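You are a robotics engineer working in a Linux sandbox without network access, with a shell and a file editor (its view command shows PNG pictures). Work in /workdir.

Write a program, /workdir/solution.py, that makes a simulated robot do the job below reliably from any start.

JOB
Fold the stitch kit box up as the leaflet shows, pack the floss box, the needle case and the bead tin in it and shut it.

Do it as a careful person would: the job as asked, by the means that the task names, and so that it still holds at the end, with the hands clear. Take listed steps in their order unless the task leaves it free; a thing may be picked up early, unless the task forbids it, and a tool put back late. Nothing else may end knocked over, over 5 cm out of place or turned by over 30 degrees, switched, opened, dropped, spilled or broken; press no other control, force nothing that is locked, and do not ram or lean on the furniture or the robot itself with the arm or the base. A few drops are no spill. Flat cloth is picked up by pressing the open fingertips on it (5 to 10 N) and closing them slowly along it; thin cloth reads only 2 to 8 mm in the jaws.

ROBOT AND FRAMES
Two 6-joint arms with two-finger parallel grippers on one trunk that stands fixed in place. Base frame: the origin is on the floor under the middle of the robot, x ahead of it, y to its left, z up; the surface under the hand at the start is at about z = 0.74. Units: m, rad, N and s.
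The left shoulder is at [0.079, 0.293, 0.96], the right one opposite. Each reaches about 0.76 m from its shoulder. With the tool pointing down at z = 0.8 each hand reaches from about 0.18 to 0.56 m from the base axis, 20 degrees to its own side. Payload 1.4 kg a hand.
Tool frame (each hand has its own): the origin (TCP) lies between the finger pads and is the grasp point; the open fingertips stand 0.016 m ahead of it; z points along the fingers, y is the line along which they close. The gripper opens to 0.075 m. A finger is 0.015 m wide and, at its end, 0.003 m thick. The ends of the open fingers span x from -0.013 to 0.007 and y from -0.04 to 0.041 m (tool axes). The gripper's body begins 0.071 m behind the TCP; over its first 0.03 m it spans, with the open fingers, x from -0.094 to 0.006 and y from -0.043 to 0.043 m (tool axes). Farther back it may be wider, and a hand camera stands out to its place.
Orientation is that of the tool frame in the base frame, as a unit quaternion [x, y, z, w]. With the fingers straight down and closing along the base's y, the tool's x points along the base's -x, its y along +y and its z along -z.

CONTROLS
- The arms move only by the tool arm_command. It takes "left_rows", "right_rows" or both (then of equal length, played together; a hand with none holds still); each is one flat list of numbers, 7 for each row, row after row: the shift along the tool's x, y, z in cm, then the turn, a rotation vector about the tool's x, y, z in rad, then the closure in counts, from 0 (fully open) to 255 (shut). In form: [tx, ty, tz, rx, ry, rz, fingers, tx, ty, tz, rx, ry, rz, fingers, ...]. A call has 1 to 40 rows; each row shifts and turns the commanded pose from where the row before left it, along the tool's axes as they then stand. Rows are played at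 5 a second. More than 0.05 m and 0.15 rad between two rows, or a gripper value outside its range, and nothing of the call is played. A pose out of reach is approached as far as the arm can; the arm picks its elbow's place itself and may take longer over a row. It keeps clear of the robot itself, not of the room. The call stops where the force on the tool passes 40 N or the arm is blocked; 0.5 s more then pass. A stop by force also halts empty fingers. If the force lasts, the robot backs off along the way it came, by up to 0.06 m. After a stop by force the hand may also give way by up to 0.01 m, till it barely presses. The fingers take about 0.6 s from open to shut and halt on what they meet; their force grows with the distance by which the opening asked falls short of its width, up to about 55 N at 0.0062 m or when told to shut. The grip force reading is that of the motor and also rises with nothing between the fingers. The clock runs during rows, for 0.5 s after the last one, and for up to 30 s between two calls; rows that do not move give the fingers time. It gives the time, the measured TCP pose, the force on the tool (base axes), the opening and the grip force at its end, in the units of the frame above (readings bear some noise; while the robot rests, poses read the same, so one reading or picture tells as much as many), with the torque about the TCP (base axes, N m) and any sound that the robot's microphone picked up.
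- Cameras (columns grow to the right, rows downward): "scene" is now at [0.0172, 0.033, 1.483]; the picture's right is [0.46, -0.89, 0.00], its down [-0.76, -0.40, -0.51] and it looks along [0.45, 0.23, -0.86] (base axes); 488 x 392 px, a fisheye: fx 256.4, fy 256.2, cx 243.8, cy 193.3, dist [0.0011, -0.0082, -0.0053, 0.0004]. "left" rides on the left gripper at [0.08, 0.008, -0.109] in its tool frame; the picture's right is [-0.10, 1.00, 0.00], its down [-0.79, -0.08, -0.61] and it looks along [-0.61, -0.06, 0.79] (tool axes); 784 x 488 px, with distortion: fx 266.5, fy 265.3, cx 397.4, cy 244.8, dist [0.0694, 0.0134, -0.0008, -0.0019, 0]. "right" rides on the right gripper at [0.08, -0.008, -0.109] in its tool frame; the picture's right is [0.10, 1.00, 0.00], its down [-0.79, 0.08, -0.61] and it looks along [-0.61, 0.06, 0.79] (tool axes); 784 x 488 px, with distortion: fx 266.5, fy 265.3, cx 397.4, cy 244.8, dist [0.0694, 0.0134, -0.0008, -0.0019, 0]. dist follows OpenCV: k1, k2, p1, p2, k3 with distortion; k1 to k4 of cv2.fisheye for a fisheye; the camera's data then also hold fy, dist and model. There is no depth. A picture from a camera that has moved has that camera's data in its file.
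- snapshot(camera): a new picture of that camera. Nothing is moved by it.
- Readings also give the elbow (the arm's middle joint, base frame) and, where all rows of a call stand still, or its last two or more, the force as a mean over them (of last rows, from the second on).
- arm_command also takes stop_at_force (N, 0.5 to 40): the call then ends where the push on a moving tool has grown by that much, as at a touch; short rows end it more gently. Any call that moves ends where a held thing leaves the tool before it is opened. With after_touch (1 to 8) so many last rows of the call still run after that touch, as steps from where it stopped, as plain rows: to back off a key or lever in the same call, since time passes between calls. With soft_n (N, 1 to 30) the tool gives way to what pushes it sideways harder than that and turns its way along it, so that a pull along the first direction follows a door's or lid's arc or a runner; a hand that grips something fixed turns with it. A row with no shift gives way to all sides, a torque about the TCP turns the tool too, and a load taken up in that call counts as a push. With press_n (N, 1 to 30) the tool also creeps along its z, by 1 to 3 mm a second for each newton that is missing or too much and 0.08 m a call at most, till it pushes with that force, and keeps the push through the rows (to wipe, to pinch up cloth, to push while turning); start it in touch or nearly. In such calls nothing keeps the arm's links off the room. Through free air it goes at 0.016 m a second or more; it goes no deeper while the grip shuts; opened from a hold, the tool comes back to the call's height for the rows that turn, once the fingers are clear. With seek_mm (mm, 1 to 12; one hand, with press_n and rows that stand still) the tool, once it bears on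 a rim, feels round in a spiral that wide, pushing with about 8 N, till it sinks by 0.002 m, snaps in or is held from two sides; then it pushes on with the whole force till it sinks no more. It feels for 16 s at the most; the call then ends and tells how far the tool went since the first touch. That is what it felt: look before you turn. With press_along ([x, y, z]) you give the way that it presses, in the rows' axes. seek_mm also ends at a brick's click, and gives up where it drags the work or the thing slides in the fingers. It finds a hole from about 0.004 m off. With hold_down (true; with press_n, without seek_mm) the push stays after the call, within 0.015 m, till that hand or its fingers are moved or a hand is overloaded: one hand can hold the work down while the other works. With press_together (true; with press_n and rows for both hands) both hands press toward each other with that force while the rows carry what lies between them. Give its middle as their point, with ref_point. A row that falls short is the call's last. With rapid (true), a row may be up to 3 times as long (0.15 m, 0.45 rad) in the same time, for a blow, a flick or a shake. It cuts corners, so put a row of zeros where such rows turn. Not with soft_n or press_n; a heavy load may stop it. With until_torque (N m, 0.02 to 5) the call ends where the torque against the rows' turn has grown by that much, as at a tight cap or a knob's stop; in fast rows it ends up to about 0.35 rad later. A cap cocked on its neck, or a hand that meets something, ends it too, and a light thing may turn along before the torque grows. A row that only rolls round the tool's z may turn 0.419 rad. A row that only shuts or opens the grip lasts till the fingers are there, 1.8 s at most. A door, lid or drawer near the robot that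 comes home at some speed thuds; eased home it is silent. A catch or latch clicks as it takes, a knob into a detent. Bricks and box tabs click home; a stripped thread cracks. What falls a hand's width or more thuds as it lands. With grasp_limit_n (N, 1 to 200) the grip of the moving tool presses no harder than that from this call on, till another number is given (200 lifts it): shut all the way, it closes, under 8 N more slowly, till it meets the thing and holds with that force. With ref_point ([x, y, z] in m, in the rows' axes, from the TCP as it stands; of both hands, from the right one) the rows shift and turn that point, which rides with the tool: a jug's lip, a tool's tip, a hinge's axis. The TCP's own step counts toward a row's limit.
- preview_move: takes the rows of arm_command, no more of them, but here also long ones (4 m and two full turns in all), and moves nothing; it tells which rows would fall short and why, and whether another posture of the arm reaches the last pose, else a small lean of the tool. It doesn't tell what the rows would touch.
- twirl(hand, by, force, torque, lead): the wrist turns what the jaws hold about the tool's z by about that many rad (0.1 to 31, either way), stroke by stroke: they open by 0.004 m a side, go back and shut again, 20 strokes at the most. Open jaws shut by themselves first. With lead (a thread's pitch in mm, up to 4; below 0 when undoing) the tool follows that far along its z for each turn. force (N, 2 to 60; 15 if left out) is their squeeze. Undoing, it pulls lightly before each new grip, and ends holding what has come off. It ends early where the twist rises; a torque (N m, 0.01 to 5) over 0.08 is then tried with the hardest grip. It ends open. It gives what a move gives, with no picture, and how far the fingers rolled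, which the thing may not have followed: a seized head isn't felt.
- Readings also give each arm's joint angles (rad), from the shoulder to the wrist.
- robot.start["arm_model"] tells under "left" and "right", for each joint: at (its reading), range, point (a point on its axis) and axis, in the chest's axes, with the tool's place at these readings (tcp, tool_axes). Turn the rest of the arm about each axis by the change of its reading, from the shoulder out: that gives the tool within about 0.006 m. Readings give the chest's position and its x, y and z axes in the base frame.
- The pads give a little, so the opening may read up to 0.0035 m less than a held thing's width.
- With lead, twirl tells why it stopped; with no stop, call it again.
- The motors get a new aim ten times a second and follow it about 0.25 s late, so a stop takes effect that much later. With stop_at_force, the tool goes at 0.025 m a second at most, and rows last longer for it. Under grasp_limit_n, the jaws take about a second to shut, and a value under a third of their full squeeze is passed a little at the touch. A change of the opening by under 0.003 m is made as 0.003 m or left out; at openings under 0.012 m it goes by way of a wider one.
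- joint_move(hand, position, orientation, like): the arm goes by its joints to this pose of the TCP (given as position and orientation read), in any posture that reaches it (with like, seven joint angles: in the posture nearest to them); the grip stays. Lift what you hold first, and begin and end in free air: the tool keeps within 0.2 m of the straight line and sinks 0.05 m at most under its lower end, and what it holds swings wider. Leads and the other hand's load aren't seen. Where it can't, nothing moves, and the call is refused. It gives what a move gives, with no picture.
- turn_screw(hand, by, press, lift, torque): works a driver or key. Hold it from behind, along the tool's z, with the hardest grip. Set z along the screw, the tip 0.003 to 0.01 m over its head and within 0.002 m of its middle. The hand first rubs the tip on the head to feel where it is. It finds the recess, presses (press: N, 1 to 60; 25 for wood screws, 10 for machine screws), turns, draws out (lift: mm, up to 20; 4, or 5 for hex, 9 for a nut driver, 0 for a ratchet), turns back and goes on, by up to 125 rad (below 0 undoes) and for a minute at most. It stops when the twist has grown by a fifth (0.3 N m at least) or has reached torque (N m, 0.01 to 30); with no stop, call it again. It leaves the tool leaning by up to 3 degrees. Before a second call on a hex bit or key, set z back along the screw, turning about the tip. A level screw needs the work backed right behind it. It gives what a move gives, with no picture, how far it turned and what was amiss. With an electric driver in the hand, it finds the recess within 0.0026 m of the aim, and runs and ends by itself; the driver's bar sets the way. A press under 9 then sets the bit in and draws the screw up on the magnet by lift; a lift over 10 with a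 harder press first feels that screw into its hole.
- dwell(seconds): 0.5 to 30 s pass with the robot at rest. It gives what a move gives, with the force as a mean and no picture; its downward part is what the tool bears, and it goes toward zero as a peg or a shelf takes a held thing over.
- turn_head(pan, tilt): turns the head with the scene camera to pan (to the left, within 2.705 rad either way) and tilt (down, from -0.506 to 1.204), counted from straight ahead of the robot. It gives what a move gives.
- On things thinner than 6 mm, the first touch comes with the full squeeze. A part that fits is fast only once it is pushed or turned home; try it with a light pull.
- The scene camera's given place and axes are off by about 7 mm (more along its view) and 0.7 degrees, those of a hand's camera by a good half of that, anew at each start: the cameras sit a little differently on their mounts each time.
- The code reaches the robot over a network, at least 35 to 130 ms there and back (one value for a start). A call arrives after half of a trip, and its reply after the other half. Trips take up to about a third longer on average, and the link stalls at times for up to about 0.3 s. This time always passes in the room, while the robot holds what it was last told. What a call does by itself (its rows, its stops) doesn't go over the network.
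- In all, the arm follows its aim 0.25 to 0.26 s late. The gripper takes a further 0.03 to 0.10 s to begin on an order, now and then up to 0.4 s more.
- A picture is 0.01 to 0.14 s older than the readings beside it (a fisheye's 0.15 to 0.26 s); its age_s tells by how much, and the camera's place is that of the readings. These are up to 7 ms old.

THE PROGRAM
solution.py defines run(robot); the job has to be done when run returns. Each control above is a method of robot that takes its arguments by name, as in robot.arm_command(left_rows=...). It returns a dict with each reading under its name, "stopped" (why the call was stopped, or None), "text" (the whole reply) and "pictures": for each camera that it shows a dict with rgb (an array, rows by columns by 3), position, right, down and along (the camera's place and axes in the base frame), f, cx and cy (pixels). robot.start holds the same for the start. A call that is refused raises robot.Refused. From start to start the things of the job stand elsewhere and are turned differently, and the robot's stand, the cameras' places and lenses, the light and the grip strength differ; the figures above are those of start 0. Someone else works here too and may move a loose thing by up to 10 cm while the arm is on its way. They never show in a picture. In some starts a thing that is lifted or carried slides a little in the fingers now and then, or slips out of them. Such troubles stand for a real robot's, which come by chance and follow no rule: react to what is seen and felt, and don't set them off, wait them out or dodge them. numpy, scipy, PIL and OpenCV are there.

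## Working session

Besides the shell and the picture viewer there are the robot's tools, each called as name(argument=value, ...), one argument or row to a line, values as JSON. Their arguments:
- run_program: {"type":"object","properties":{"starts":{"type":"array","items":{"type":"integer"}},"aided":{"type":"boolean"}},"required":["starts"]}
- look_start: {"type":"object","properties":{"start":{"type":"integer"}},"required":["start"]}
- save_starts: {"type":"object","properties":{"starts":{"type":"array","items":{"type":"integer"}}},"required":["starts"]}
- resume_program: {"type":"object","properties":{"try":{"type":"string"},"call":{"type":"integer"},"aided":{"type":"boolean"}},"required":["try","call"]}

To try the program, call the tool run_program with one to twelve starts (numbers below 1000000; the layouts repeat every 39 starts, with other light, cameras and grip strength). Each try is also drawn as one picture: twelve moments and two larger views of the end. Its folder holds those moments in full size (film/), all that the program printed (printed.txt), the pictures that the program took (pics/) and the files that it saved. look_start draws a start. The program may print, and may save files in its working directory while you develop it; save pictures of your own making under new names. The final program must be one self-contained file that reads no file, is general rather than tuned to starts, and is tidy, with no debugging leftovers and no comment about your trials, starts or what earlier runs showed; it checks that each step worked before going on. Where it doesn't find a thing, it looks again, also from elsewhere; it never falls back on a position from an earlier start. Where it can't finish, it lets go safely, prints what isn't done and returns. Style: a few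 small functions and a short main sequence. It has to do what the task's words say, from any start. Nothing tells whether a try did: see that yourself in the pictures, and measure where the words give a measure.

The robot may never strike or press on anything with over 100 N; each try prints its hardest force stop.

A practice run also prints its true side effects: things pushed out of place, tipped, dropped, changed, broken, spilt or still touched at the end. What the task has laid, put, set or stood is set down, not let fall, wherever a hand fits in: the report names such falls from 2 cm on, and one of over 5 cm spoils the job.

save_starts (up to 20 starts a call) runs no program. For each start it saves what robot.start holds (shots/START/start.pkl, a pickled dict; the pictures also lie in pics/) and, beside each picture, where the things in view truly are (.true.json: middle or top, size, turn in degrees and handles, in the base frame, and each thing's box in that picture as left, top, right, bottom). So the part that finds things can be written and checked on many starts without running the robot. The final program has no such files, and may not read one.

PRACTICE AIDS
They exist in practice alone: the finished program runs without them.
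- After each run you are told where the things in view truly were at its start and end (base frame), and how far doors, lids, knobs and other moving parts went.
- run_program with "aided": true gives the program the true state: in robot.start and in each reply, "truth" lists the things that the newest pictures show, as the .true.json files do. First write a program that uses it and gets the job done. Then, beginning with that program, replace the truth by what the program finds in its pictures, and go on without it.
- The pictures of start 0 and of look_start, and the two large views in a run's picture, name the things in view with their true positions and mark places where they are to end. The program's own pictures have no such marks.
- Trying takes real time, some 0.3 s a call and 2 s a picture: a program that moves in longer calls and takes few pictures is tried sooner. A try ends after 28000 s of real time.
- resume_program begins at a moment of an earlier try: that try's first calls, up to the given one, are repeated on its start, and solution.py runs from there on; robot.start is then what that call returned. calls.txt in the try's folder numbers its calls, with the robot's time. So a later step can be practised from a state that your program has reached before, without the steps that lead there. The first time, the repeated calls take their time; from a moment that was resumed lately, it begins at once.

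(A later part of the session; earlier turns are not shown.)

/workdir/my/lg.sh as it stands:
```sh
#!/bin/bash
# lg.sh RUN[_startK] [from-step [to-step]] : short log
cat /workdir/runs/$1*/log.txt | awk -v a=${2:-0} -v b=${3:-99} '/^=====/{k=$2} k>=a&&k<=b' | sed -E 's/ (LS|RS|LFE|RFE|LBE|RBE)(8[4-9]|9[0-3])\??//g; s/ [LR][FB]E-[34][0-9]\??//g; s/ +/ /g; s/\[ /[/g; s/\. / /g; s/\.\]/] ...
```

```bash
cd /workdir; cat src/dbg.py src/harness.py; cat my/pics.py; cat my/load.py; ls my
```

```text
TRUE_NAMES = {'front': 'front wall', 'top': 'wall top', 'inner': 'inner wall', 'back': 'back wall', 'lid': 'lid', 'flap': 'lid flap'}
for _s, _n in ((-1, 'left'), (1, 'right')):
    TRUE_NAMES.update({('side', _s): _n + ' side', ('front ear', _s): _n + ' front ear', ('back ear', _s): _n + ' back ear', ('wing', _s): _n + ' lid wing'})
SHORT = {k: ''.join(w[0] for w in v.split()).upper() for k, v in TRUE_NAMES.items()}
SHORT['lid'] = 'LID'; SHORT['flap'] = 'FL'
np.set_printoptions(precision=1, suppress=True, linewidth=200)


def overlay(view, box):
    im = np.clip(view.rgb[:, :, ::-1] * 210, 0, 255).astype(np.uint8).copy()
    for name, T in box.frames().items():
        pts = np.array([(*p, CARD) for p in PANELS[name][3]])
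        for a, b in zip(pts, np.roll(pts, -1, 0)):
            px, q = view.project(apply(T, a + (b - a) * np.linspace(0, 1, 12)[:, None]))
            px = px[q[:, 2] > 15]
            if len(px) > 1:
                cv2.polylines(im, [(px * 16).astype(np.int32)], False, (0, 255, 0), 1, cv2.LINE_AA, 4)
    return im


class Spy:
    """Wraps the robot: keeps the truth, prints odd lines."""
    def __init__(self, robot):
        self._r = robot; self.start = robot.start; self.Refused = robot.Refused; self.truth = {}; self.n = 0; self.t = 0; self.note(robot.start)
    def note(self, r):
        for t in r.get('truth', []): self.truth[t['name']] = t
        self.seen = {t['name'] for t in r.get('truth', [])}; self.t = r.get('time_s', self.t)
    def __getattr__(self, k):
        f = getattr(self._r, k)
        def call(**kw):
            r = f(**kw); self.n += 1; self.note(r); self.last = r
            if k == 'snapshot': self.pic = self.n
            if k not in ('snapshot', 'preview_move'):
                odd = [l for l in r['text'].split('\n') if not l.startswith(('left_', 'right_', 'time_s', 'chest', 'head', 'left joints', 'right joints', 'truth', 'stops so far'))]
                if odd: print(f'   >>{self.n}', ' | '.join(odd)[:300])
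            return r
        return call
    def state(self):
        self.locked = self.truth.get('stitch kit box back wall', {'now': 0})['now'] > 5
        if 'stitch kit box' not in self.truth: return ''
        b = self.truth['stitch kit box']; o = f"box{np.array(b['centre']) * 1000 - [0, 0, 740]} {b['yaw']:.0f} t{b['tilt']:.0f}"
        for k, n in TRUE_NAMES.items():
            t = self.truth.get('stitch kit box ' + n)
            if t and abs(t['now']) > 0.9 and not (self.locked and k not in ('back', 'lid', 'flap') and k[0] != 'wing' and abs(t['now'] - 90) < 5): o += f" {SHORT[k]}{t['now']:.{int(k in ('front', 'top', 'inner'))}f}" + ('' if t['name'] in self.seen else '?')
        return o
    def things(self):
        B = np.linalg.inv(flat_frame(*self.box().place)) if 'stitch kit box' in self.truth else None; o = ''
        for n in ('floss box', 'needle case', 'bead tin'):
            t = self.truth.get(n)
            if not t: continue
            p = np.array(t['centre']) * 1000 - [0, 0, 740]; yaw = t['yaw']; tag = ''
            if B is not None and abs(apply(B, p)[:2]).max() < 100: p = apply(B, p); yaw -= self.box().place[2]; tag = 'uv'
            o += f" {n[0]}{tag}{p.round().astype(int)}{wrap(2 * yaw) / 2:.0f}" + (f"t{t['tilt']:.0f}" if t['tilt'] > 2 else '') + ('' if n in self.seen else '?')
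        return o
    def box(self):
        b = self.truth['stitch kit box']; B = Box([b['centre'][0] * 1000, b['centre'][1] * 1000, b['yaw']])
        for k, n in TRUE_NAMES.items(): B.folds[k] = self.truth.get('stitch kit box ' + n, {'now': 0})['now']
        return B


def show(job, tag, *hands, world=False, snap=False):
    spy = job.rig.robot
    if snap and SNAP: spy.snapshot(camera='scene')
    o = f'{spy.n:3d} {tag:9s} t{spy.t:.0f}'
    B = np.linalg.inv(flat_frame(*spy.box().place)) if 'stitch kit box' in spy.truth and not world else np.eye(4)
    for h in hands:
        o += f" {h.name[0]}{apply(B, h.tip())} F{(B[:3, :3] @ -h.force).round().astype(int)}" + (f" w{h.width:.0f}" if h.width > 1 else '')
    print(o, '|', spy.things() if world or tag == 'down' else spy.state())


def note(*a):
    print('    note', *a)


def show_items(job, tag, view):
    spy = job.rig.robot
    print(f'{spy.n:3d} {tag}', *[f'{i.name[0]}{i.place}' for i in job.items if tag == 'found'], '|', spy.things())


def seen(job, cameras, views, support, loose, extra=''):
    spy = job.rig.robot; o = f'{spy.n:3d} look n{support} {job.box.place} {extra}'
    for k in loose or {}: o += f' {SHORT[k]}{job.box.folds[k]:.0f}'
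    for i, (h, v) in enumerate(zip(cameras, views)):
        if h or job.rig.head_error is None: o += f" {h.name[0] if h else 'h'}{v.error.round().astype(int)} m{job.box.missing(v):.2f}"
        im = overlay(v, job.box)
        cv2.imwrite(f'fit{spy.n - len(views) + 1 + i:03d}.jpg', cv2.rotate(im, cv2.ROTATE_180) if h else im[170:620, 128:848])
    print(o, '|', spy.state())


def run(robot):
    import pickle, sys, traceback, os
    out = sys.stdout; sys.stdout = open('log.txt', 'w', buffering=1); first = 0
    if RESUME:
        d = pickle.load(open(RESUME, 'rb')); first = d['step'] + 1
        j = Job.__new__(Job); j.__dict__.update(d['job']); j.rig = Rig.__new__(Rig); j.rig.__dict__.update(d['rig'])
        j.rig.robot = Spy(robot); j.rig.robot.n = d['n']; j.rig.robot.truth = {**d['truth'], **j.rig.robot.truth}
        hs = []
        for hd in d['hands']:
            h = Hand.__new__(Hand); h.__dict__.update(hd); hs.append(h)
        j.left, j.right = j.rig.left, j.rig.right = j.rig.hands = hs
        j.box = Box((0, 0, 0)); j.box.__dict__.update(d['box'])
        j.items = make_items()
        for i in j.items: i.place = d['items'][i.name]
    else:
        j = Job(Spy(robot))
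    try:
        for k, st in list(enumerate(steps(j)))[first:LAST + 1]:
            print('=====', k, st[0]); ok = attempt(j, *st); spy = j.rig.robot
            d = dict(job={k: v for k, v in j.__dict__.items() if k not in ('rig', 'left', 'right', 'box', 'items')}, rig={k: v for k, v in j.rig.__dict__.items() if k not in ('robot', 'left', 'right', 'hands')},
                     hands=[h.__dict__ for h in j.rig.hands], box=j.box.__dict__, n=spy.n, truth=spy.truth, step=k, items={i.name: i.place for i in j.items})
            pickle.dump(d, open(f's{k}.pkl', 'wb'))
            print('#####', k, 'call', spy.n, f't{spy.t:.0f}', ok, spy.state())
            if not ok: break
        if not ok or k == 16:
            attempt(j, 'clear', j.withdraw); spy.snapshot(camera='scene'); print('END', spy.state(), spy.things())
    except Exception:
        traceback.print_exc(file=sys.stdout); print('CRASH', file=out)
    sys.stdout = out
import sys,glob,cv2,numpy as np
# pics.py RUN cols n1 n2 ... : program pictures by call number (scene ones are cropped)
a=sys.argv[1].split(':'); d=glob.glob(f'/workdir/runs/{int(a[0]):03d}_start'+(a[1] if len(a)>1 else '*'))[0]
cols=int(sys.argv[2]); W={1:784,2:700,3:500,4:380}[cols]; ims=[]
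for n in sys.argv[3:]:
    for f in sorted(glob.glob(f'{d}/pics/{int(n):03d}_*.png')):
        im=cv2.imread(f)
        im=im[130:280,130:370] if 'scene' in f else cv2.rotate(im,cv2.ROTATE_180)
        im=cv2.resize(im,(W,W*488//784),interpolation=cv2.INTER_CUBIC if 'scene' in f else cv2.INTER_AREA); cv2.putText(im,f.split('/')[-1][:-4],(5,18),0,0.6,(0,255,255),2); ims.append(im)
while len(ims)%cols: ims.append(ims[0]*0)
cv2.imwrite('/workdir/my/a.png',np.vstack([np.hstack(ims[i:i+cols]) for i in range(0,len(ims),cols)]))
import json,glob,pickle,sys,time
for _f in ('a_geom','b_vis','dbg'): exec(open(f'/workdir/src/{_f}.py').read())
sys.path.insert(0,'/workdir/my')
import lay
def pic(f):
    c=json.load(open(f.replace('.png','.json'))); c['rgb']=cv2.imread(f)[:,:,::-1].copy(); return c
def grid(ims,cols=2,w=784):
    ims=[cv2.resize(i,(w,int(w*488/784)),interpolation=cv2.INTER_AREA) for i in ims]
    while len(ims)%cols: ims.append(ims[0]*0)
    cv2.imwrite('/workdir/my/a.png',np.vstack([np.hstack(ims[i:i+cols]) for i in range(0,len(ims),cols)]))
_st.py
a.png
b.png
cam.py
e1.py
e2.py
fits.py
geo.py
kin.py
lay.py
lg.sh
lib0.py
lib1.py
load.py
mk.sh
pics.py
plan.py
plan2.py
r.sh
rect.npy
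sc.py
scan1.py
scan2.py
scan3.py
scan4.py
scan5.py
scan6.py
scan7.py
scenes.png
sheet.py
sum.sh
t1.py
t2.py
t3.py
t4.py
t5.py
t6.py
t7.py
t8.py
t9.py
tab.py
ti.py
```

```bash
cd /workdir; my/lg.sh 054_start19 6 16
```

```text
===== 6 fold the front over the ears
110 look n124 [394.8 60.1 0.1] l[-1 -5 2 -1 -3 0] | box[395 60 2] 0 LBE-18
113 look n152 [393.5 60.1 0.3] r[-1 3 1 0 -1 -4] | box[395 60 1] 0 LBE-18
114 in t211 r[3.2 -156.1 4 ] F[1 12 -4] w21 l[-3.8 22.3 1.3] F[1 -6 -20] | box[395 60 1] 0 LBE-18
115 up t216 r[3.9 -103.3 61.4] F[1 3 -1] w20 l[-3.8 22.1 1.4] F[2 -6 -20] | box[395 60 1] 0 FW4.0 WT78.3 IW13.8 LBE-18
118 f70 t225 r[2.4 -69.7 55.8] F[-5 2 -1] | box[395 60 1] 0 FW59.2 WT85.2 IW8.6 LBE-18
121 look n358 [394.7 60 0.2] FW38 l[1 -5 4 -3 -2 -1] | box[395 60 1] 0 FW26.3 WT45.0 IW2.6 LBE-18
122 roll t231 r[1.7 -74.7 43.2] F[-2 2 1] w58 | box[395 60 1] 0 FW70.1 WT66.6 IW4.7 LBE-18
123 roll t233 r[1.6 -51.6 32.6] F[-1 0 -4] w42 | box[395 60 1] 0 FW90.5 WT96.0 IW11.3 LBE-18
124 roll t236 r[1.6 -56.5 4.7] F[3 4 -9] w31 | box[395 60 1] 0 FW90.3 WT97.5 IW54.2 LBE-18
125 gap24 t240 r[1.6 -59.3 6.1] F[-2 0 2] w25 | box[395 60 1] 0 FW88.7 WT94.1 IW65.9 LBE-18
 >>126 stopped in row 4 (right hand): the held thing left the tool; the commanded pose is now the measured one
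127 gap14 t244 r[0.4 -65.9 7.6] F[-2 -1 0] w15 | box[395 60 1] 0 FW89.5 WT70.1 IW105.8 LBE-18
 >>128 stopped in row 33 (right hand): the arm was blocked (hand on something outside); the commanded pose is now the measured one
Setback (fold the front over the ears): stopped in row 33 (right hand): the arm was blocked (hand on something outside); the commanded pose is now the measured one
 >>130 right hand out of reach, approached as far as the arm can: row 9 (row 9: joint 4 at its end (1 is at the shoulder); short by 0.005 m and 0.0 rad)
133 look n280 [395.3 55.1 0.4] share 0.73 | box[395 56 2] 0 FW89.8 WT69.8 IW108.2? LBE-18
136 look n73 [395.2 55.7 0.1] l[1 -4 4 -2 -2 0] m0.14 | box[395 56 2] 0 FW89.8 WT69.8 IW108.2 LBE-18
138 roll t271 r[-1 -70.4 52.2] F[0 1 0] w58 | box[395 56 1] 0 FW89.7 WT69.8 IW108.0 LBE-18
139 roll t273 r[1.6 -55.1 26.1] F[2 1 0] w42 | box[395 56 1] 0 FW89.7 WT69.8 IW107.9 LBE-18
140 roll t275 r[1.6 -60.6 4.8] F[4 2 -7] w33 | box[395 56 1] 0 FW89.7 WT69.8 IW107.8 LBE-18
141 gap24 t279 r[1.4 -61.1 10.3] F[0 0 1] w24 | box[395 56 1] 0 FW89.7 WT69.8 IW107.7 LBE-18
142 gap14 t281 r[1.8 -66.8 10.9] F[-2 -2 2] w14 | box[396 56 1] 0 FW89.4 WT70.6 IW103.4 LBE-18
143 hook t288 r[2.5 -86.3 20.2] F[2 -14 3] w28 l[-2.8 36.2 0.1] F[3 8 -26] | box[396 55 1] 0 FW90.0 WT70.4 IW109.7 LBE-18
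 >>144 heard: click, click
144 hook t292 r[1.7 -85.3 6 ] F[4 -9 -15] w28 l[-2 35.6 0.7] F[1 7 -27] | box[396 55 1] 0 FW89.6 WT81.3 IW99.2 LBE-18
145 hook t296 r[2.5 -80.8 7.8] F[2 -3 -3] w27 l[-1.4 33.8 1.8] F[1 2 -26] | box[396 55 1] 0 FW89.6 WT81.3 IW99.2 LBE-18
 note locked 92545.484 sprung 81877.26 clicks 2
152 look n106 [396 56.5 0.9] r[-1 1 -1 0 -1 -3] | box[396 55 1] 0 FW89.5 WT81.1 IW98.0 LBE-18
153 seated t310 r[-0.4 -65.7 49.5] F[1 1 -21] w31 | box[396 55 1] 0 FW90.3 WT84.5 IW94.6 LBE-18
##### 6 call 154 t311 True box[396 55 2] 0 FW89.4 WT84.7 IW94.4 LBE-18
===== 7 fold in the right back ear
156 look n158 [394.8 54.7 0.9] r[0 3 1 1 0 -2] | box[396 55 2] 0 FW89.4 WT84.7 IW94.4 LBE-18
159 look n95 [392.4 55.1 1 ] l[3 -3 6 -1 -4 1] | box[396 55 2] 0 FW89.4 WT84.9 IW94.2 LBE-18
160 ear t325 l[59 50.8 27.3] F[10 -4 -1] | box[396 55 1] 0 FW89.4 WT84.9 IW94.2 LBE-18 RBE161
164 look n347 [395.1 53.5 0.2] l[2 -5 1 -1 -2 0] | box[396 55 1] 0 FW89.3 WT84.9 IW94.2 LBE-18 RBE94
##### 7 call 165 t334 True box[396 55 2] 0 FW89.4 WT84.9 IW94.2 LBE-18 RBE94
===== 8 fold in the left back ear
167 look n132 [394.6 53.8 0.9] r[1 2 2 1 0 -2] | box[396 55 2] 0 FW89.4 WT84.9 IW94.2 LBE-18 RBE94
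170 look n164 [395.7 55.7 -0.3] l[0 -6 -1 -2 -3 0] | box[396 54 1] 0 FW89.4 WT84.9 IW94.2 LBE-18 RBE94
171 ear t346 l[-60.2 51.5 25.9] F[3 -4 0] | box[396 54 1] 0 FW89.4 WT84.9 IW94.2 LBE134 RBE94
175 look n410 [394.9 53.9 0.2] l[-1 -9 0 -1 -3 0] | box[396 54 1] 0 FW89.4 WT84.9 IW94.2 LBE78 RBE94
##### 8 call 176 t354 True box[396 55 2] 0 FW89.4 WT84.9 IW94.2 LBE78 RBE94
===== 9 fold up the back
 >>177 left hand out of reach, approached as far as the arm can: row 5 (row 5: joint 4 at its end (1 is at the shoulder); short by 0.018 m and 0.035 rad)
179 look n173 [394.8 53 1.4] r[1 2 0 0 -1 -3] | box[396 55 2] 0 FW89.4 WT84.9 IW94.2 LBE78 RBE94
180 gripped t362 r[-17.4 -70.1 25.3] F[0 0 0] w9 | box[396 56 2] 0 FW89.5 WT85.2 IW95.4 LBE78 RBE94
181 slid t365 r[-15.5 -67.3 19.9] F[4 -1 -7] w9 | box[426 -34 45] 22 t38 FW89.5 WT85.2 IW95.3 BW-1 LBE78 RBE94
184 look n629 [415.6 -17.9 22.9] BW-3 l[0 -7 1 -3 -4 -2] m0.04 | box[426 -34 45] 22 t38 FW89.5 WT85.2 IW95.3 BW-1 LBE78 RBE94
185 grip t373 l[-5.6 185.6 193 ] F[0 0 1] w2 r[-16.6 -66.9 20.3] F[3 -2 -3] w9 | box[427 -34 45] 22 t38 FW89.5 WT85.2 IW95.3 BW-1? LBE78 RBE94?
188 up t379 l[-5.5 86.6 158.5] F[7 -9 0] w2 r[-17 -69.2 24.6] F[0 1 -4] w9 | box[421 -19 6] 21 t3 FW90.5 WT85.9 IW94.7 BW-1? LID76 FL-4 LBE80 RBE94?
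192 look n391 [418.4 -21.7 22.8] BW41 l[-1 -6 6 0 -3 0] m0.06 | box[419 -19 2] 23 WT85.0 IW95.5 BW9 LID37 LBE78
##### 9 call 192 t392 True box[419 -19 2] 23 WT85.0 IW95.5 BW9 LID37 LBE78
===== 10 fold in the right wing
194 slid t395 r[-16.3 -71 24.7] F[-2 0 -3] w9 | box[443 -16 3] 28 t1 WT85.0 IW95.6 BW9 LID37 LBE78
197 look n266 [440.7 -17.6 28.5] BW41 LID0 l[-2 -5 4 1 -3 1] m0.06 | box[443 -16 3] 28 t1 WT84.9 IW95.6 BW9? LID37? LBE78
198 grip t402 l[108.6 183.8 92.6] F[0 -1 0] w2 r[-16 -69 24.3] F[4 1 -4] w9 | box[445 -20 3] 28 t1 WT85.0 IW95.6 BW9? LID31 LBE78 RLW1
200 twisted t409 l[52.4 183.1 94.7] F[-1 1 1] w2 r[-16.1 -69.7 24.5] F[4 0 -4] w9 | box[444 -18 5] 28 t3 IW95.2 BW9? LID26 FL-12 LBE78 RLW155
204 look n472 [442.8 -20.1 27.8] BW33 LID-1 RLW112 l[-5 -10 7 0 -4 1] m0.10 | box[444 -18 3] 28 t1 WT85.0 IW95.5 BW9? LID30 FL-1 LBE78 RLW92
##### 10 call 204 t423 True box[444 -18 3] 28 t1 WT85.0 IW95.5 BW9? LID30 FL-1 LBE78 RLW92
===== 11 fold in the left wing
206 slid t428 r[-16.4 -71.9 23.4] F[11 -3 -4] w9 | box[447 -26 33] 31 t26 WT84.9 IW95.6 BW8? LID30 FL-1 LBE78 RLW92
209 look n272 [440.6 -20.6 30.6] BW30 LID-1 l[-9 -12 7 -3 -1 -1] m0.09 | box[447 -26 33] 31 t26 WT84.9 IW95.6 BW8? LID30? FL-1 LBE78 RLW92?
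210 grip t437 l[-112.2 149.3 181.3] F[0 -1 -1] w2 r[-16 -71 23.1] F[4 -1 -3] w9 | box[449 -28 33] 31 t26 WT84.9 IW95.6 BW8? LID26 FL-1 LBE78 RLW92?
212 twisted t444 l[-63.5 140.3 187.6] F[-4 5 -2] w2 r[-15.4 -71.5 23.1] F[3 -1 -4] w9 | box[448 -28 33] 31 t26 WT85.0 IW95.5 BW8? LID25 FL-13 LBE78? LLW156 RLW92
216 look n305 [441.7 -22.9 31.1] BW28 LID-1 LLW102 l[-4 -14 7 -2 -2 -1] m0.04 | box[449 -28 33] 31 t26 WT85.0 IW95.6 BW8? LID30 FL-1 LBE78 LLW93 RLW92?
##### 11 call 216 t458 True box[449 -28 33] 31 t26 WT85.0 IW95.6 BW8? LID30 FL-1 LBE78 LLW93 RLW92?
===== 12 fold in the flap
218 slid t464 r[-18.1 -68.6 24.8] F[3 4 -4] w9 | box[392 43 2] -1 t1 WT85.0 IW95.6 BW7 LID30? FL-1 LBE78 LLW93 RLW92?
 >>219 left hand out of reach, approached as far as the arm can: row 6 (row 6: joint 4 at its end (1 is at the shoulder); short by 0.006 m and 0.017 rad)
221 look n344 [390.9 36.9 0.2] BW31 LID-0 l[-5 -7 0 2 -1 2] | box[392 43 2] -1 t1 WT85.0 IW95.6 BW7 LID30 FL-1 LBE78 LLW93? RLW92?
222 grip t472 l[-36 229.5 102 ] F[-1 -2 0] w2 r[-18.4 -69.2 24.8] F[1 3 -5] w9 | box[392 44 2] -1 WT84.9 IW95.6 BW7? LID29 FL-6 LBE78 LLW93 RLW92
224 twisted t477 l[-32.9 230.1 58.9] F[2 -3 -2] w2 r[-17.9 -68.7 24.7] F[1 2 -4] w9 | box[391 44 1] -1 FW89.5 WT84.6 IW95.9 LID16 FL121 LBE78? LLW93 RLW92
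228 look n394 [389.3 43 1.4] BW35 LID1 FL78 l[-6 -8 1 -1 -2 2] | box[391 44 1] -1 FW89.5 WT84.6 IW95.9 LID34 FL71 LBE78 LLW93 RLW92?
##### 12 call 229 t493 True box[391 44 1] -1 WT84.6 IW95.9 BW5 LID34 FL71? LBE78 LLW93 RLW92?
===== 13 pack the floss box
230 slid t494 r[-16.3 -70.7 23.9] F[-5 -4 -5] w9 | box[403 -8 3] 7 t1 WT84.6 IW95.9 BW5 LID34 FL71? LBE78 LLW93 RLW92?
233 found f[331.6 -454.4 -28.2] n[511.5 -369.5 -7.8] b[316.1 -335 117.9] | f[331 -451 10]-29 n[511 -367 8]-8 b[316 -334 9]-19
235 hover [328.1 -445.7 152.1] lean 0 | f[331 -451 10]-29 n[511 -367 8]-8 b[316 -334 9]-19
236 grasped t506 r[333.9 -449.6 5.9] F[0 1 -1] w41 | f[330 -452 10]-29 n[511 -367 8]-8 b[316 -334 9]-19
239 look n119 [401.5 -14.9 8.6] r[-1 -4 1 2 0 -4] m0.04 | box[403 -8 1] 7 FW89.4 WT83.9 IW95.2 BW5 LID32 FL71? LBE78 LLW93 RLW92?
239 held [355.4 -1 7.6] [362.4 0.1 73.3] | fuv[-44 20 74]0 n[511 -367 8]-8 b[316 -334 9]-19
240 down t515 r[-26.9 23.3 12.8] F[-2 -1 -3] w41 | fuv[-32 29 14]1 n[511 -367 8]-8 b[316 -334 9]-19
242 look n152 [402.5 -14.4 9 ] r[-2 -3 5 3 0 -3] | box[403 -7 1] 7 FW89.4 WT83.9 IW95.2 BW5 LID32 FL71? LBE78 LLW93 RLW92?
242 packed [368.8 15.6 9 ] | fuv[-32 29 13]1 n[511 -367 8]-8 b[316 -334 9]-19
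##### 13 call 242 t518 True box[403 -7 1] 7 FW89.4 WT83.9 IW95.2 BW5 LID32 FL71? LBE78 LLW93 RLW92?
===== 14 pack the needle case
244 found f[368.8 15.6 9 ] n[511.8 -369.6 -7.5] b[316.1 -335 117.9] | fuv[-32 29 13]1 n[511 -367 8]-8 b[316 -334 9]-19
246 hover [509.7 -366.4 -7.6] lean 0 | fuv[-32 29 13]1 n[511 -367 8]-8 b[316 -334 9]-19
247 grasped t528 r[513.3 -368.1 8.3] F[0 0 1] w31 | fuv[-32 29 13]1 n[512 -365 8]-8 b[316 -334 9]-19
250 look n85 [401.5 -14.1 9.1] r[0 -2 -1 1 0 -2] | box[403 -7 1] 7 FW89.4 WT83.9 IW95.2 BW5 LID32 FL71? LBE78 LLW93? RLW92
250 held [407.9 -35.6 8.5] [410.7 -35 65.3] | fuv[-32 29 13]1 nuv[0 -23 70]1 b[316 -334 9]-19
251 down t536 r[1.7 -28 9 ] F[0 0 0] w31 | fuv[-32 29 13]1 nuv[-3 -22 14]1 b[316 -334 9]-19
253 look n129 [401.7 -14 9.4] r[0 -2 -1 1 -1 -2] | box[403 -7 1] 7 FW89.4 WT83.9 IW95.2 BW5 LID32 FL71? LBE78 LLW93 RLW92?
253 packed [402.6 -34.3 9.5] | fuv[-32 29 13]1 nuv[-3 -22 11]1 b[316 -334 9]-19
##### 14 call 253 t539 True box[403 -7 1] 7 FW89.4 WT83.9 IW95.2 BW5 LID32 FL71? LBE78 LLW93 RLW92?
===== 15 pack the bead tin
255 found f[368.8 15.6 9 ] n[402.6 -34.3 9.5] b[316.2 -334.8 117.9] | fuv[-32 29 13]1 nuv[-3 -22 11]1 b[316 -334 9]-19
257 hover [311.2 -334.4 62.4] lean 0 | fuv[-32 29 13]1 nuv[-3 -22 11]1 b[316 -334 9]-19
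258 grasped t550 r[315.7 -333.8 7.4] F[-1 0 -1] w43 | fuv[-32 29 13]1 nuv[-3 -22 11]1 b[317 -332 9]-19
 >>260 right hand out of reach, approached as far as the arm can: row 22 (row 22: joint 4 at its end (1 is at the shoulder); short by 0.021 m and 0.0 rad)
261 look n25 [401.9 -15.3 10.8] r[0 0 -2 1 -1 -3] m0.16 | box[403 -7 1] 7 FW89.4 WT83.9 IW95.2 BW5 LID32 FL71? LBE78 LLW93? RLW92
Setback (pack the bead tin): the box is not seen where it was
 >>264 right hand out of reach, approached as far as the arm can: row 8 (row 8: joint 4 at its end (1 is at the shoulder); short by 0.011 m and 0.0 rad)
 >>265 right hand out of reach, approached as far as the arm can: row 1 (row 1: joint 4 at its end (1 is at the shoulder); short by 0.009 m and 0.017 rad)
 >>266 right hand out of reach, approached as far as the arm can: row 1 (row 1: joint 4 at its end (1 is at the shoulder); short by 0.009 m and 0.017 rad)
 >>267 right hand out of reach, approached as far as the arm can: row 1 (row 1: joint 4 at its end (1 is at the shoulder); short by 0.007 m and 0.017 rad)
 >>268 right hand out of reach, approached as far as the arm can: row 1 (row 1: joint 4 at its end (1 is at the shoulder); short by 0.008 m and 0.017 rad)
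 >>269 right hand out of reach, approached as far as the arm can: row 1 (row 1: joint 4 at its end (1 is at the shoulder); short by 0.008 m and 0.017 rad)
 >>270 right hand out of reach, approached as far as the arm can: row 1 (row 1: joint 4 at its end (1 is at the shoulder); short by 0.007 m and 0.017 rad)
 >>271 right hand out of reach, approached as far as the arm can: row 1 (row 1: joint 4 at its end (1 is at the shoulder); short by 0.012 m and 0.035 rad)
Setback (pack the bead tin): a hand cannot get there
 >>272 left hand out of reach, approached as far as the arm can: row 6 (row 6: joint 4 at its end (1 is at the shoulder); short by 0.015 m and 0.0 rad)
 >>273 left hand out of reach, approached as far as the arm can: row 1 (row 1: joint 4 at its end (1 is at the shoulder); short by 0.01 m and 0.0 rad)
 >>274 left hand out of reach, approached as far as the arm can: row 1 (row 1: joint 4 at its end (1 is at the shoulder); short by 0.01 m and 0.0 rad)
 >>275 left hand out of reach, approached as far as the arm can: row 1 (row 1: joint 4 at its end (1 is at the shoulder); short by 0.01 m and 0.0 rad)
 >>276 left hand out of reach, approached as far as the arm can: row 1 (row 1: joint 4 at its end (1 is at the shoulder); short by 0.01 m and 0.0 rad)
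 >>277 left hand out of reach, approached as far as the arm can: row 1 (row 1: joint 4 at its end (1 is at the shoulder); short by 0.011 m and 0.0 rad)
 >>278 left hand out of reach, approached as far as the arm can: row 1 (row 1: joint 4 at its end (1 is at the shoulder); short by 0.01 m and 0.0 rad)
 >>279 left hand out of reach, approached as far as the arm can: row 1 (row 1: joint 4 at its end (1 is at the shoulder); short by 0.01 m and 0.0 rad)
Setback (pack the bead tin): a hand cannot get there
 >>280 left hand out of reach, approached as far as the arm can: row 4 (row 4: joint 4 at its end (1 is at the shoulder); short by 0.014 m and 0.0 rad)
 >>281 left hand out of reach, approached as far as the arm can: row 1 (row 1: joint 4 at its end (1 is at the shoulder); short by 0.014 m and 0.0 rad)
 >>282 left hand out of reach, approached as far as the arm can: row 1 (row 1: joint 4 at its end (1 is at the shoulder); short by 0.014 m and 0.0 rad)
 >>283 left hand out of reach, approached as far as the arm can: row 1 (row 1: joint 4 at its end (1 is at the shoulder); short by 0.014 m and 0.0 rad)
 >>284 left hand out of reach, approached as far as the arm can: row 1 (row 1: joint 4 at its end (1 is at the shoulder); short by 0.014 m and 0.0 rad)
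 >>285 left hand out of reach, approached as far as the arm can: row 1 (row 1: joint 4 at its end (1 is at the shoulder); short by 0.013 m and 0.0 rad)
 >>286 left hand out of reach, approached as far as the arm can: row 1 (row 1: joint 4 at its end (1 is at the shoulder); short by 0.013 m and 0.0 rad)
 >>287 left hand out of reach, approached as far as the arm can: row 1 (row 1: joint 4 at its end (1 is at the shoulder); short by 0.013 m and 0.017 rad)
Setback (pack the bead tin): a hand cannot get there
##### 15 call 287 t581 False box[403 -7 1] 7 FW89.4 WT83.9 IW95.2 BW5 LID32 FL71? LBE78 LLW93? RLW92
 >>288 left hand out of reach, approached as far as the arm can: row 4 (row 4: joint 4 at its end (1 is at the shoulder); short by 0.014 m and 0.0 rad)
 >>289 left hand out of reach, approached as far as the arm can: row 1 (row 1: joint 4 at its end (1 is at the shoulder); short by 0.014 m and 0.0 rad)
 >>290 left hand out of reach, approached as far as the arm can: row 1 (row 1: joint 4 at its end (1 is at the shoulder); short by 0.014 m and 0.0 rad)
 >>291 left hand out of reach, approached as far as the arm can: row 1 (row 1: joint 4 at its end (1 is at the shoulder); short by 0.013 m and 0.0 rad)
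 >>292 left hand out of reach, approached as far as the arm can: row 1 (row 1: joint 4 at its end (1 is at the shoulder); short by 0.013 m and 0.0 rad)
 >>293 left hand out of reach, approached as far as the arm can: row 1 (row 1: joint 4 at its end (1 is at the shoulder); short by 0.013 m and 0.0 rad)
 >>294 left hand out of reach, approached as far as the arm can: row 1 (row 1: joint 4 at its end (1 is at the shoulder); short by 0.013 m and 0.017 rad)
 >>295 left hand out of reach, approached as far as the arm can: row 1 (row 1: joint 4 at its end (1 is at the shoulder); short by 0.013 m and 0.017 rad)
Setback (clear): a hand cannot get there
 >>296 left hand out of reach, approached as far as the arm can: row 4 (row 4: joint 4 at its end (1 is at the shoulder); short by 0.014 m and 0.0 rad)
 >>297 left hand out of reach, approached as far as the arm can: row 1 (row 1: joint 4 at its end (1 is at the shoulder); short by 0.014 m and 0.0 rad)
 >>298 left hand out of reach, approached as far as the arm can: row 1 (row 1: joint 4 at its end (1 is at the shoulder); short by 0.015 m and 0.0 rad)
 >>299 left hand out of reach, approached as far as the arm can: row 1 (row 1: joint 4 at its end (1 is at the shoulder); short by 0.013 m and 0.0 rad)
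 >>300 left hand out of reach, approached as far as the arm can: row 1 (row 1: joint 4 at its end (1 is at the shoulder); short by 0.013 m and 0.0 rad)
 >>301 left hand out of reach, approached as far as the arm can: row 1 (row 1: joint 4 at its end (1 is at the shoulder); short by 0.013 m and 0.017 rad)
 >>302 left hand out of reach, approached as far as the arm can: row 1 (row 1: joint 4 at its end (1 is at the shoulder); short by 0.012 m and 0.017 rad)
 >>303 left hand out of reach, approached as far as the arm can: row 1 (row 1: joint 4 at its end (1 is at the shoulder); short by 0.013 m and 0.017 rad)
Setback (clear): a hand cannot get there
 >>304 left hand out of reach, approached as far as the arm can: row 4 (row 4: joint 4 at its end (1 is at the shoulder); short by 0.02 m and 0.0 rad)
 >>305 left hand out of reach, approached as far as the arm can: row 1 (row 1: joint 4 at its end (1 is at the shoulder); short by 0.012 m and 0.0 rad)
 >>306 left hand out of reach, approached as far as the arm can: row 1 (row 1: joint 4 at its end (1 is at the shoulder); short by 0.013 m and 0.0 rad)
 >>307 left hand out of reach, approached as far as the arm can: row 1 (row 1: joint 4 at its end (1 is at the shoulder); short by 0.011 m and 0.0 rad)
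 >>308 left hand out of reach, approached as far as the arm can: row 1 (row 1: joint 4 at its end (1 is at the shoulder); short by 0.012 m and 0.0 rad)
 >>309 left hand out of reach, approached as far as the arm can: row 1 (row 1: joint 4 at its end (1 is at the shoulder); short by 0.013 m and 0.0 rad)
 >>310 left hand out of reach, approached as far as the arm can: row 1 (row 1: joint 4 at its end (1 is at the shoulder); short by 0.012 m and 0.0 rad)
 >>311 left hand out of reach, approached as far as the arm can: row 1 (row 1: joint 4 at its end (1 is at the shoulder); short by 0.012 m and 0.0 rad)
Setback (clear): a hand cannot get there
 >>312 left hand out of reach, approached as far as the arm can: row 4 (row 4: joint 4 at its end (1 is at the shoulder); short by 0.015 m and 0.0 rad)
 >>313 left hand out of reach, approached as far as the arm can: row 1 (row 1: joint 4 at its end (1 is at the shoulder); short by 0.015 m and 0.0 rad)
 >>314 left hand out of reach, approached as far as the arm can: row 1 (row 1: joint 4 at its end (1 is at the shoulder); short by 0.013 m and 0.0 rad)
 >>315 left hand out of reach, approached as far as the arm can: row 1 (row 1: joint 4 at its end (1 is at the shoulder); short by 0.013 m and 0.0 rad)
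 >>316 left hand out of reach, approached as far as the arm can: row 1 (row 1: joint 4 at its end (1 is at the shoulder); short by 0.013 m and 0.0 rad)
 >>317 left hand out of reach, approached as far as the arm can: row 1 (row 1: joint 4 at its end (1 is at the shoulder); short by 0.014 m and 0.0 rad)
 >>318 left hand out of reach, approached as far as the arm can: row 1 (row 1: joint 4 at its end (1 is at the shoulder); short by 0.013 m and 0.017 rad)
 >>319 left hand out of reach, approached as far as the arm can: row 1 (row 1: joint 4 at its end (1 is at the shoulder); short by 0.012 m and 0.017 rad)
Setback (clear): a hand cannot get there
END box[403 -7 1] 7 FW89.4 WT83.9 IW95.2 BW5 LID32 FL71? LBE78 LLW93? RLW92 fuv[-32 29 13]1 nuv[-3 -22 11]1 buv[33 11 21]-10t29
```

```bash
cd /workdir; my/lg.sh 054_start29 1 3 | head -70; echo; my/lg.sh 054_start5 1 1 | head -50; echo; my/lg.sh 054_start9 1 1 | head -40
```

```text
===== 1 make room
 11 found f[269.2 -296.1 60.5] n[456.5 -243.9 -0.4] b[281.4 -162.2 62.9] | f[269 -297 10]59 n[456 -246 8]-2 b[281 -165 9]53
 13 hover [455.4 -246.8 -2.6] lean 0 | f[269 -297 10]59 n[456 -246 8]-2 b[281 -165 9]53
 14 grasped t17 r[456 -244.1 6.9] F[-1 0 -1] w31 | f[269 -297 10]59 n[456 -243 9]0 b[281 -165 9]53
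 17 down t22 r[139.2 438.6 7.7] F[-2 1 -4] w31 | f[269 -297 10]59 n[509 -369 9]-8 b[281 -165 9]53
 20 found f[269.3 -296.3 60.9] n[508.5 -366.4 -7.6] b[281.5 -162.5 62.9] | f[269 -297 10]59 n[509 -369 8]-8 b[281 -165 9]53
 22 hover [268.8 -295.7 58.6] lean 0 | f[269 -297 10]59 n[509 -369 8]-8 b[281 -165 9]53
 23 grasped t36 r[268.6 -296.1 4.6] F[0 0 0] w42 | f[270 -298 10]59 n[509 -369 8]-8 b[281 -165 9]53
 26 down t41 r[281 330.5 6.9] F[1 1 -4] w41 | f[332 -375 10]-15 n[509 -369 8]-8 b[281 -165 9]53
 29 found f[331.5 -371.3 -13.5] n[508.2 -366.2 -7.5] b[281.4 -162.2 62.9] | f[332 -375 10]-15 n[509 -369 8]-8 b[281 -165 9]53
 31 hover [281.3 -169.9 62.7] lean 0 | f[332 -375 10]-15 n[509 -369 8]-8 b[281 -165 9]53
 32 grasped t53 r[279.3 -167 5.1] F[0 -1 0] w43 | f[332 -375 10]-15 n[509 -369 8]-8 b[279 -162 9]53
 35 down t59 r[253.5 440.9 6.6] F[0 -2 -4] w43 | f[332 -375 10]-15 n[509 -369 8]-8 b[421 -445 10]0
 38 found f[331.6 -372 -13 ] n[508.3 -366.3 -7.5] b[419.6 -440 54.9] | f[332 -375 10]-15 n[509 -369 8]-8 b[421 -445 9]0
##### 1 call 38 t64 True box[350 64 1] -142
===== 2 fold up the left side
 40 look n238 [349.9 65.6 -142.2] l[2 1 0 -2 -2 1] | box[350 64 1] -142
 41 dragged t71 l[-148.3 -82.8 -1.5] F[-1 1 -2] r[113.8 83.4 3.6] F[0 -1 -4] | box[368 114 2] 180
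 43 look n340 [363 115.8 180.9] share 0.70 | box[362 113 2] -179
 45 look n229 [362.9 114.8 180.9] l[2 2 -1 -1 -3 1] | box[362 113 2] -179
 46 dragged t82 l[45.8 -159.5 0.6] F[-2 -5 -2] r[-64.3 120.5 3.7] F[2 3 -4] | box[365 111 2] 115 FL-1
 48 look n294 [365.7 112.9 114.7] share 0.76 | box[365 111 2] 115 FL-1
 50 look n186 [364.8 112.9 114.9] l[2 1 -3 -2 -3 1] | box[365 111 2] 115 FL-1?
 51 dragged t90 l[84.8 -105.9 -1.2] F[0 7 -1] r[-115.6 99.4 3.7] F[-2 3 -5] | box[378 12 1] 94 FL-1?
 53 look n339 [378.6 13.8 94.6] share 0.78 | box[378 12 2] 94 FL-1?
 56 look n117 [379.4 13.1 94.5] l[1 1 1 -2 -1 1] | box[378 12 2] 94 FL-1?
 59 look n94 [378.2 11 94 ] r[3 3 -1 0 -3 -1] | box[378 12 1] 94 FL-1?
 60 in t101 r[-121.3 1.1 3.4] F[12 -1 -4] w21 l[20.2 0.8 0.3] F[-7 0 -20] | box[378 12 1] 94 FL-1?
 61 up t106 r[-49.2 -4 49.8] F[2 -2 1] w20 l[20 0.8 0.3] F[-6 0 -18] | box[378 12 1] 94 FL-1?
 64 over t116 r[-60.5 6.5 10 ] F[1 0 1] | box[378 12 1] 94 FL-1?
 70 look n497 [377.4 13.3 94.4] LS4 l[-2 1 4 -3 -1 1] r[1 6 -3 -1 -2 0] | box[378 11 1] 94 FL-1?
Setback (fold up the left side): the side springs back
 74 look n339 [378.3 13.6 94.4] share 0.77 | box[378 11 1] 94 FL-1?
 77 look n93 [379.3 13.3 94.2] l[-2 1 4 -2 -1 1] | box[378 11 1] 94 FL-1?
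 80 look n73 [377.8 12.1 94.4] r[2 6 -1 0 -3 -1] | box[378 12 1] 94 FL-1?
 81 in t145 r[-119.5 1.6 3.2] F[12 -2 -5] w21 l[16.4 0.1 3.3] F[-6 1 -20] | box[378 12 1] 94 FL-1?
 82 up t149 r[-47.8 -4.1 48.8] F[1 -1 -1] w20 l[17.2 0.1 3.3] F[-7 0 -20] | box[378 11 1] 94 FL-1?
 85 over t159 r[-59.5 6.7 8.9] F[2 -5 -3] | box[378 11 1] 94 FL-1?
 91 look n495 [377.5 13.2 94.5] LS5 l[-3 1 4 -3 -1 1] r[2 7 -4 -1 -2 0] | box[378 11 1] 94 FL-1?
Setback (fold up the left side): the side springs back
 95 look n342 [378.5 13.4 94.5] share 0.77 | box[378 11 1] 94 FL-1?
 98 look n96 [378.5 12.8 94.3] l[-2 1 5 -2 -1 1] | box[378 11 1] 94 FL-1?
101 look n70 [377 11.9 94.4] r[3 6 -1 0 -3 -1] | box[378 11 1] 94 FL-1?
102 in t189 r[-118.5 1.4 3.3] F[10 1 -4] w21 l[19 1.2 3.8] F[-7 -2 -20] | box[378 11 1] 94 FL-1?
103 up t193 r[-47.2 -2.6 48.6] F[1 -1 0] w20 l[18.7 1.1 3.8] F[-7 -1 -20] | box[378 11 1] 94 FL-1?
106 over t203 r[-58.4 9.2 8.9] F[1 3 1] | box[378 11 1] 94 FL-1?
112 look n498 [377.5 13 94.5] LS5 l[-3 1 4 -2 -1 1] r[2 7 -3 -1 -2 0] | box[378 11 1] 94 FL-1?
Setback (fold up the left side): the side springs back
116 look n338 [378.4 13.2 94.5] share 0.77 | box[378 11 1] 94 FL-1?
119 look n96 [378.7 12.9 94.3] l[-2 1 4 -3 -1 1] | box[378 11 1] 94 FL-1?
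122 look n73 [377.3 11.7 94.4] r[3 6 -1 0 -3 -1] | box[378 11 1] 94 FL-1?
123 in t232 r[-118.2 3.5 3.7] F[12 -4 -3] w22 l[21.1 2 3.5] F[-5 4 -19] | box[378 11 1] 94 FL-1?
124 up t236 r[-48.9 -1 49.3] F[1 -2 2] w20 l[20.9 2.2 3.4] F[-6 1 -19] | box[378 11 1] 94 FL-1?
127 over t247 r[-59.7 8.1 11.1] F[0 -5 -3] | box[378 11 1] 94 FL-1?
133 look n507 [377.8 12.9 94.5] LS5 l[-2 2 4 -3 -1 1] r[2 7 -3 -1 -2 0] | box[378 11 1] 94 FL-1?
Setback (fold up the left side): the side springs back
##### 2 call 133 t257 False box[378 11 1] 94 FL-1?
END box[378 11 1] 94 FL-1? f[332 -375 10]-15 n[509 -369 8]-8 b[421 -445 9]0

===== 1 make room
 11 found f[516.1 -86 3.7] n[688.8 28.5 83.2] b[361.6 -29.2 67 ] | f[518 -90 10]1 n[690 23 8]82 b[361 -33 9]27
 13 hover [519.8 -84.6 0.4] lean 12 | f[518 -90 10]1 n[690 23 8]82 b[361 -33 9]27
 14 grasped t19 r[517.1 -85.5 6.2] F[4 2 0] w42 | f[517 -90 10]1 n[690 23 8]82 b[361 -33 9]27
 17 down t25 r[-288.8 -426.4 3.9] F[-4 2 -4] w42 | f[519 -343 10]-7 n[690 23 8]82 b[361 -33 9]27
 20 found f[518 -335.6 -4 ] n[688.7 28.4 83.9] b[361.6 -29.4 67 ] | f[519 -343 10]-7 n[690 23 8]82 b[361 -33 9]27
 22 hover [360.7 -28.2 57.1] lean 0 | f[519 -343 10]-7 n[690 23 8]82 b[361 -33 9]27
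 23 grasped t39 r[361.4 -29.7 5.4] F[-2 -1 0] w43 | f[519 -343 10]-7 n[690 23 8]82 b[362 -34 9]27
 26 down t45 r[-387.5 -347.6 2.5] F[2 -3 -3] w43 | f[519 -343 10]-7 n[690 23 8]82 b[392 -342 9]-21
 29 found f[518 -335.6 -4 ] n[688.8 28.3 83.2] b[393.7 -335.3 60.3] | f[519 -343 10]-7 n[690 23 8]82 b[392 -342 9]-21
 31 hover [698.4 34.6 78.9] lean 51 | f[519 -343 10]-7 n[690 23 8]82 b[392 -342 9]-21
 >>32 stopped in row 20 (right hand): the arm was blocked (hand on something outside); the commanded pose is now the measured one
Setback (make room): stopped in row 20 (right hand): the arm was blocked (hand on something outside); the commanded pose is now the measured one
 36 look n378 [472.4 175.9 40 ] share 0.97 | box[474 173 1] 39
 38 found f[518.4 -335.7 -4.6] n[685.6 26.8 83.4] b[393.5 -335 1.8] | f[519 -343 10]-7 n[686 22 8]82 b[392 -342 9]-21
 40 hover [694.3 31.1 78.7] lean 50 | f[519 -343 10]-7 n[686 22 8]82 b[392 -342 9]-21
 >>41 stopped in row 20 (right hand): the arm was blocked; the commanded pose is now the measured one
Setback (make room): stopped in row 20 (right hand): the arm was blocked; the commanded pose is now the measured one
 45 look n377 [472.4 176.2 40 ] share 0.96 | box[474 173 1] 39
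 47 found f[518.4 -335.7 -4.3] n[684 26.6 81.9] b[393.8 -335 1.1] | f[519 -343 10]-7 n[685 21 8]82 b[392 -342 9]-21
 49 hover [693.3 30.9 78.2] lean 50 | f[519 -343 10]-7 n[685 21 8]82 b[392 -342 9]-21
 >>50 stopped in row 20 (right hand): the arm was blocked (hand on something outside); the commanded pose is now the measured one
Setback (make room): stopped in row 20 (right hand): the arm was blocked (hand on something outside); the commanded pose is now the measured one
 54 look n380 [472.5 175.8 40 ] share 0.97 | box[474 173 1] 39
 56 found f[518.1 -335.7 -4.6] n[683.2 26.9 82.2] b[393.8 -335.1 1.1] | f[519 -343 10]-7 n[684 21 8]82 b[392 -342 9]-21
 58 hover [692.1 30.6 78.1] lean 50 | f[519 -343 10]-7 n[684 21 8]82 b[392 -342 9]-21
 >>59 stopped in row 20 (right hand): the arm was blocked (hand on something outside); the commanded pose is now the measured one
Setback (make room): stopped in row 20 (right hand): the arm was blocked (hand on something outside); the commanded pose is now the measured one
##### 1 call 59 t122 False box[474 173 1] 39
END box[474 173 1] 39 f[519 -343 10]-7 n[685 22 8]82 b[392 -342 9]-21

===== 1 make room
 11 found f[350.2 -247.5 -17.2] n[272.3 -377.3 100.9] b[445 -183.4 69.2] | f[341 -247 10]-18 n[264 -377 8]-77 b[438 -185 9]46
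 13 hover [262.8 -388 101.7] lean 0 | f[341 -247 10]-18 n[264 -377 8]-77 b[438 -185 9]46
 14 grasped t19 r[267.6 -381.8 4.8] F[0 0 -1] w31 | f[341 -247 10]-18 n[269 -376 9]-76 b[438 -185 9]46
 17 down t25 r[-78.2 -466.7 4.8] F[1 1 -3] w31 | f[341 -247 10]-18 n[335 -378 9]-15 b[438 -185 9]46
 20 found f[350.1 -247.2 -17.3] n[343.7 -378.5 -14.5] b[445.5 -183 2.5] | f[341 -247 10]-18 n[335 -378 8]-15 b[438 -185 9]46
 22 hover None lean 0 | f[341 -247 10]-18 n[335 -378 8]-15 b[438 -185 9]46
Setback (make room): the floss box is not where it was
 26 look n441 [373.6 90.6 5.4] share 0.99 | box[367 91 1] 5
 28 found f[350.4 -247.9 -16.9] n[343.6 -378.6 -14.2] b[444.7 -183.2 -2.5] | f[341 -247 10]-18 n[335 -378 8]-15 b[438 -185 9]46
 30 hover None lean 0 | f[341 -247 10]-18 n[335 -378 8]-15 b[438 -185 9]46
Setback (make room): the floss box is not where it was
 34 look n443 [373.6 90.7 5.4] share 0.99 | box[367 91 1] 5
 36 found f[350.1 -247.8 -17.1] n[343.6 -378.5 -14.5] b[445.4 -183.1 121.2] | f[341 -247 10]-18 n[335 -378 8]-15 b[438 -185 9]46
 38 hover None lean 0 | f[341 -247 10]-18 n[335 -378 8]-15 b[438 -185 9]46
Setback (make room): the floss box is not where it was
 42 look n445 [373.6 90.9 5.4] share 0.99 | box[367 91 1] 5
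 44 found f[350.1 -247.2 -17.3] n[343.5 -378.4 -14.6] b[445.3 -183.3 62.9] | f[341 -247 10]-18 n[335 -378 8]-15 b[438 -185 9]46
 46 hover None lean 0 | f[341 -247 10]-18 n[335 -378 8]-15 b[438 -185 9]46
Setback (make room): the floss box is not where it was
##### 1 call 46 t69 False box[367 91 1] 5
END box[367 91 1] 5 f[341 -247 10]-18 n[335 -378 8]-15 b[438 -185 9]46
```

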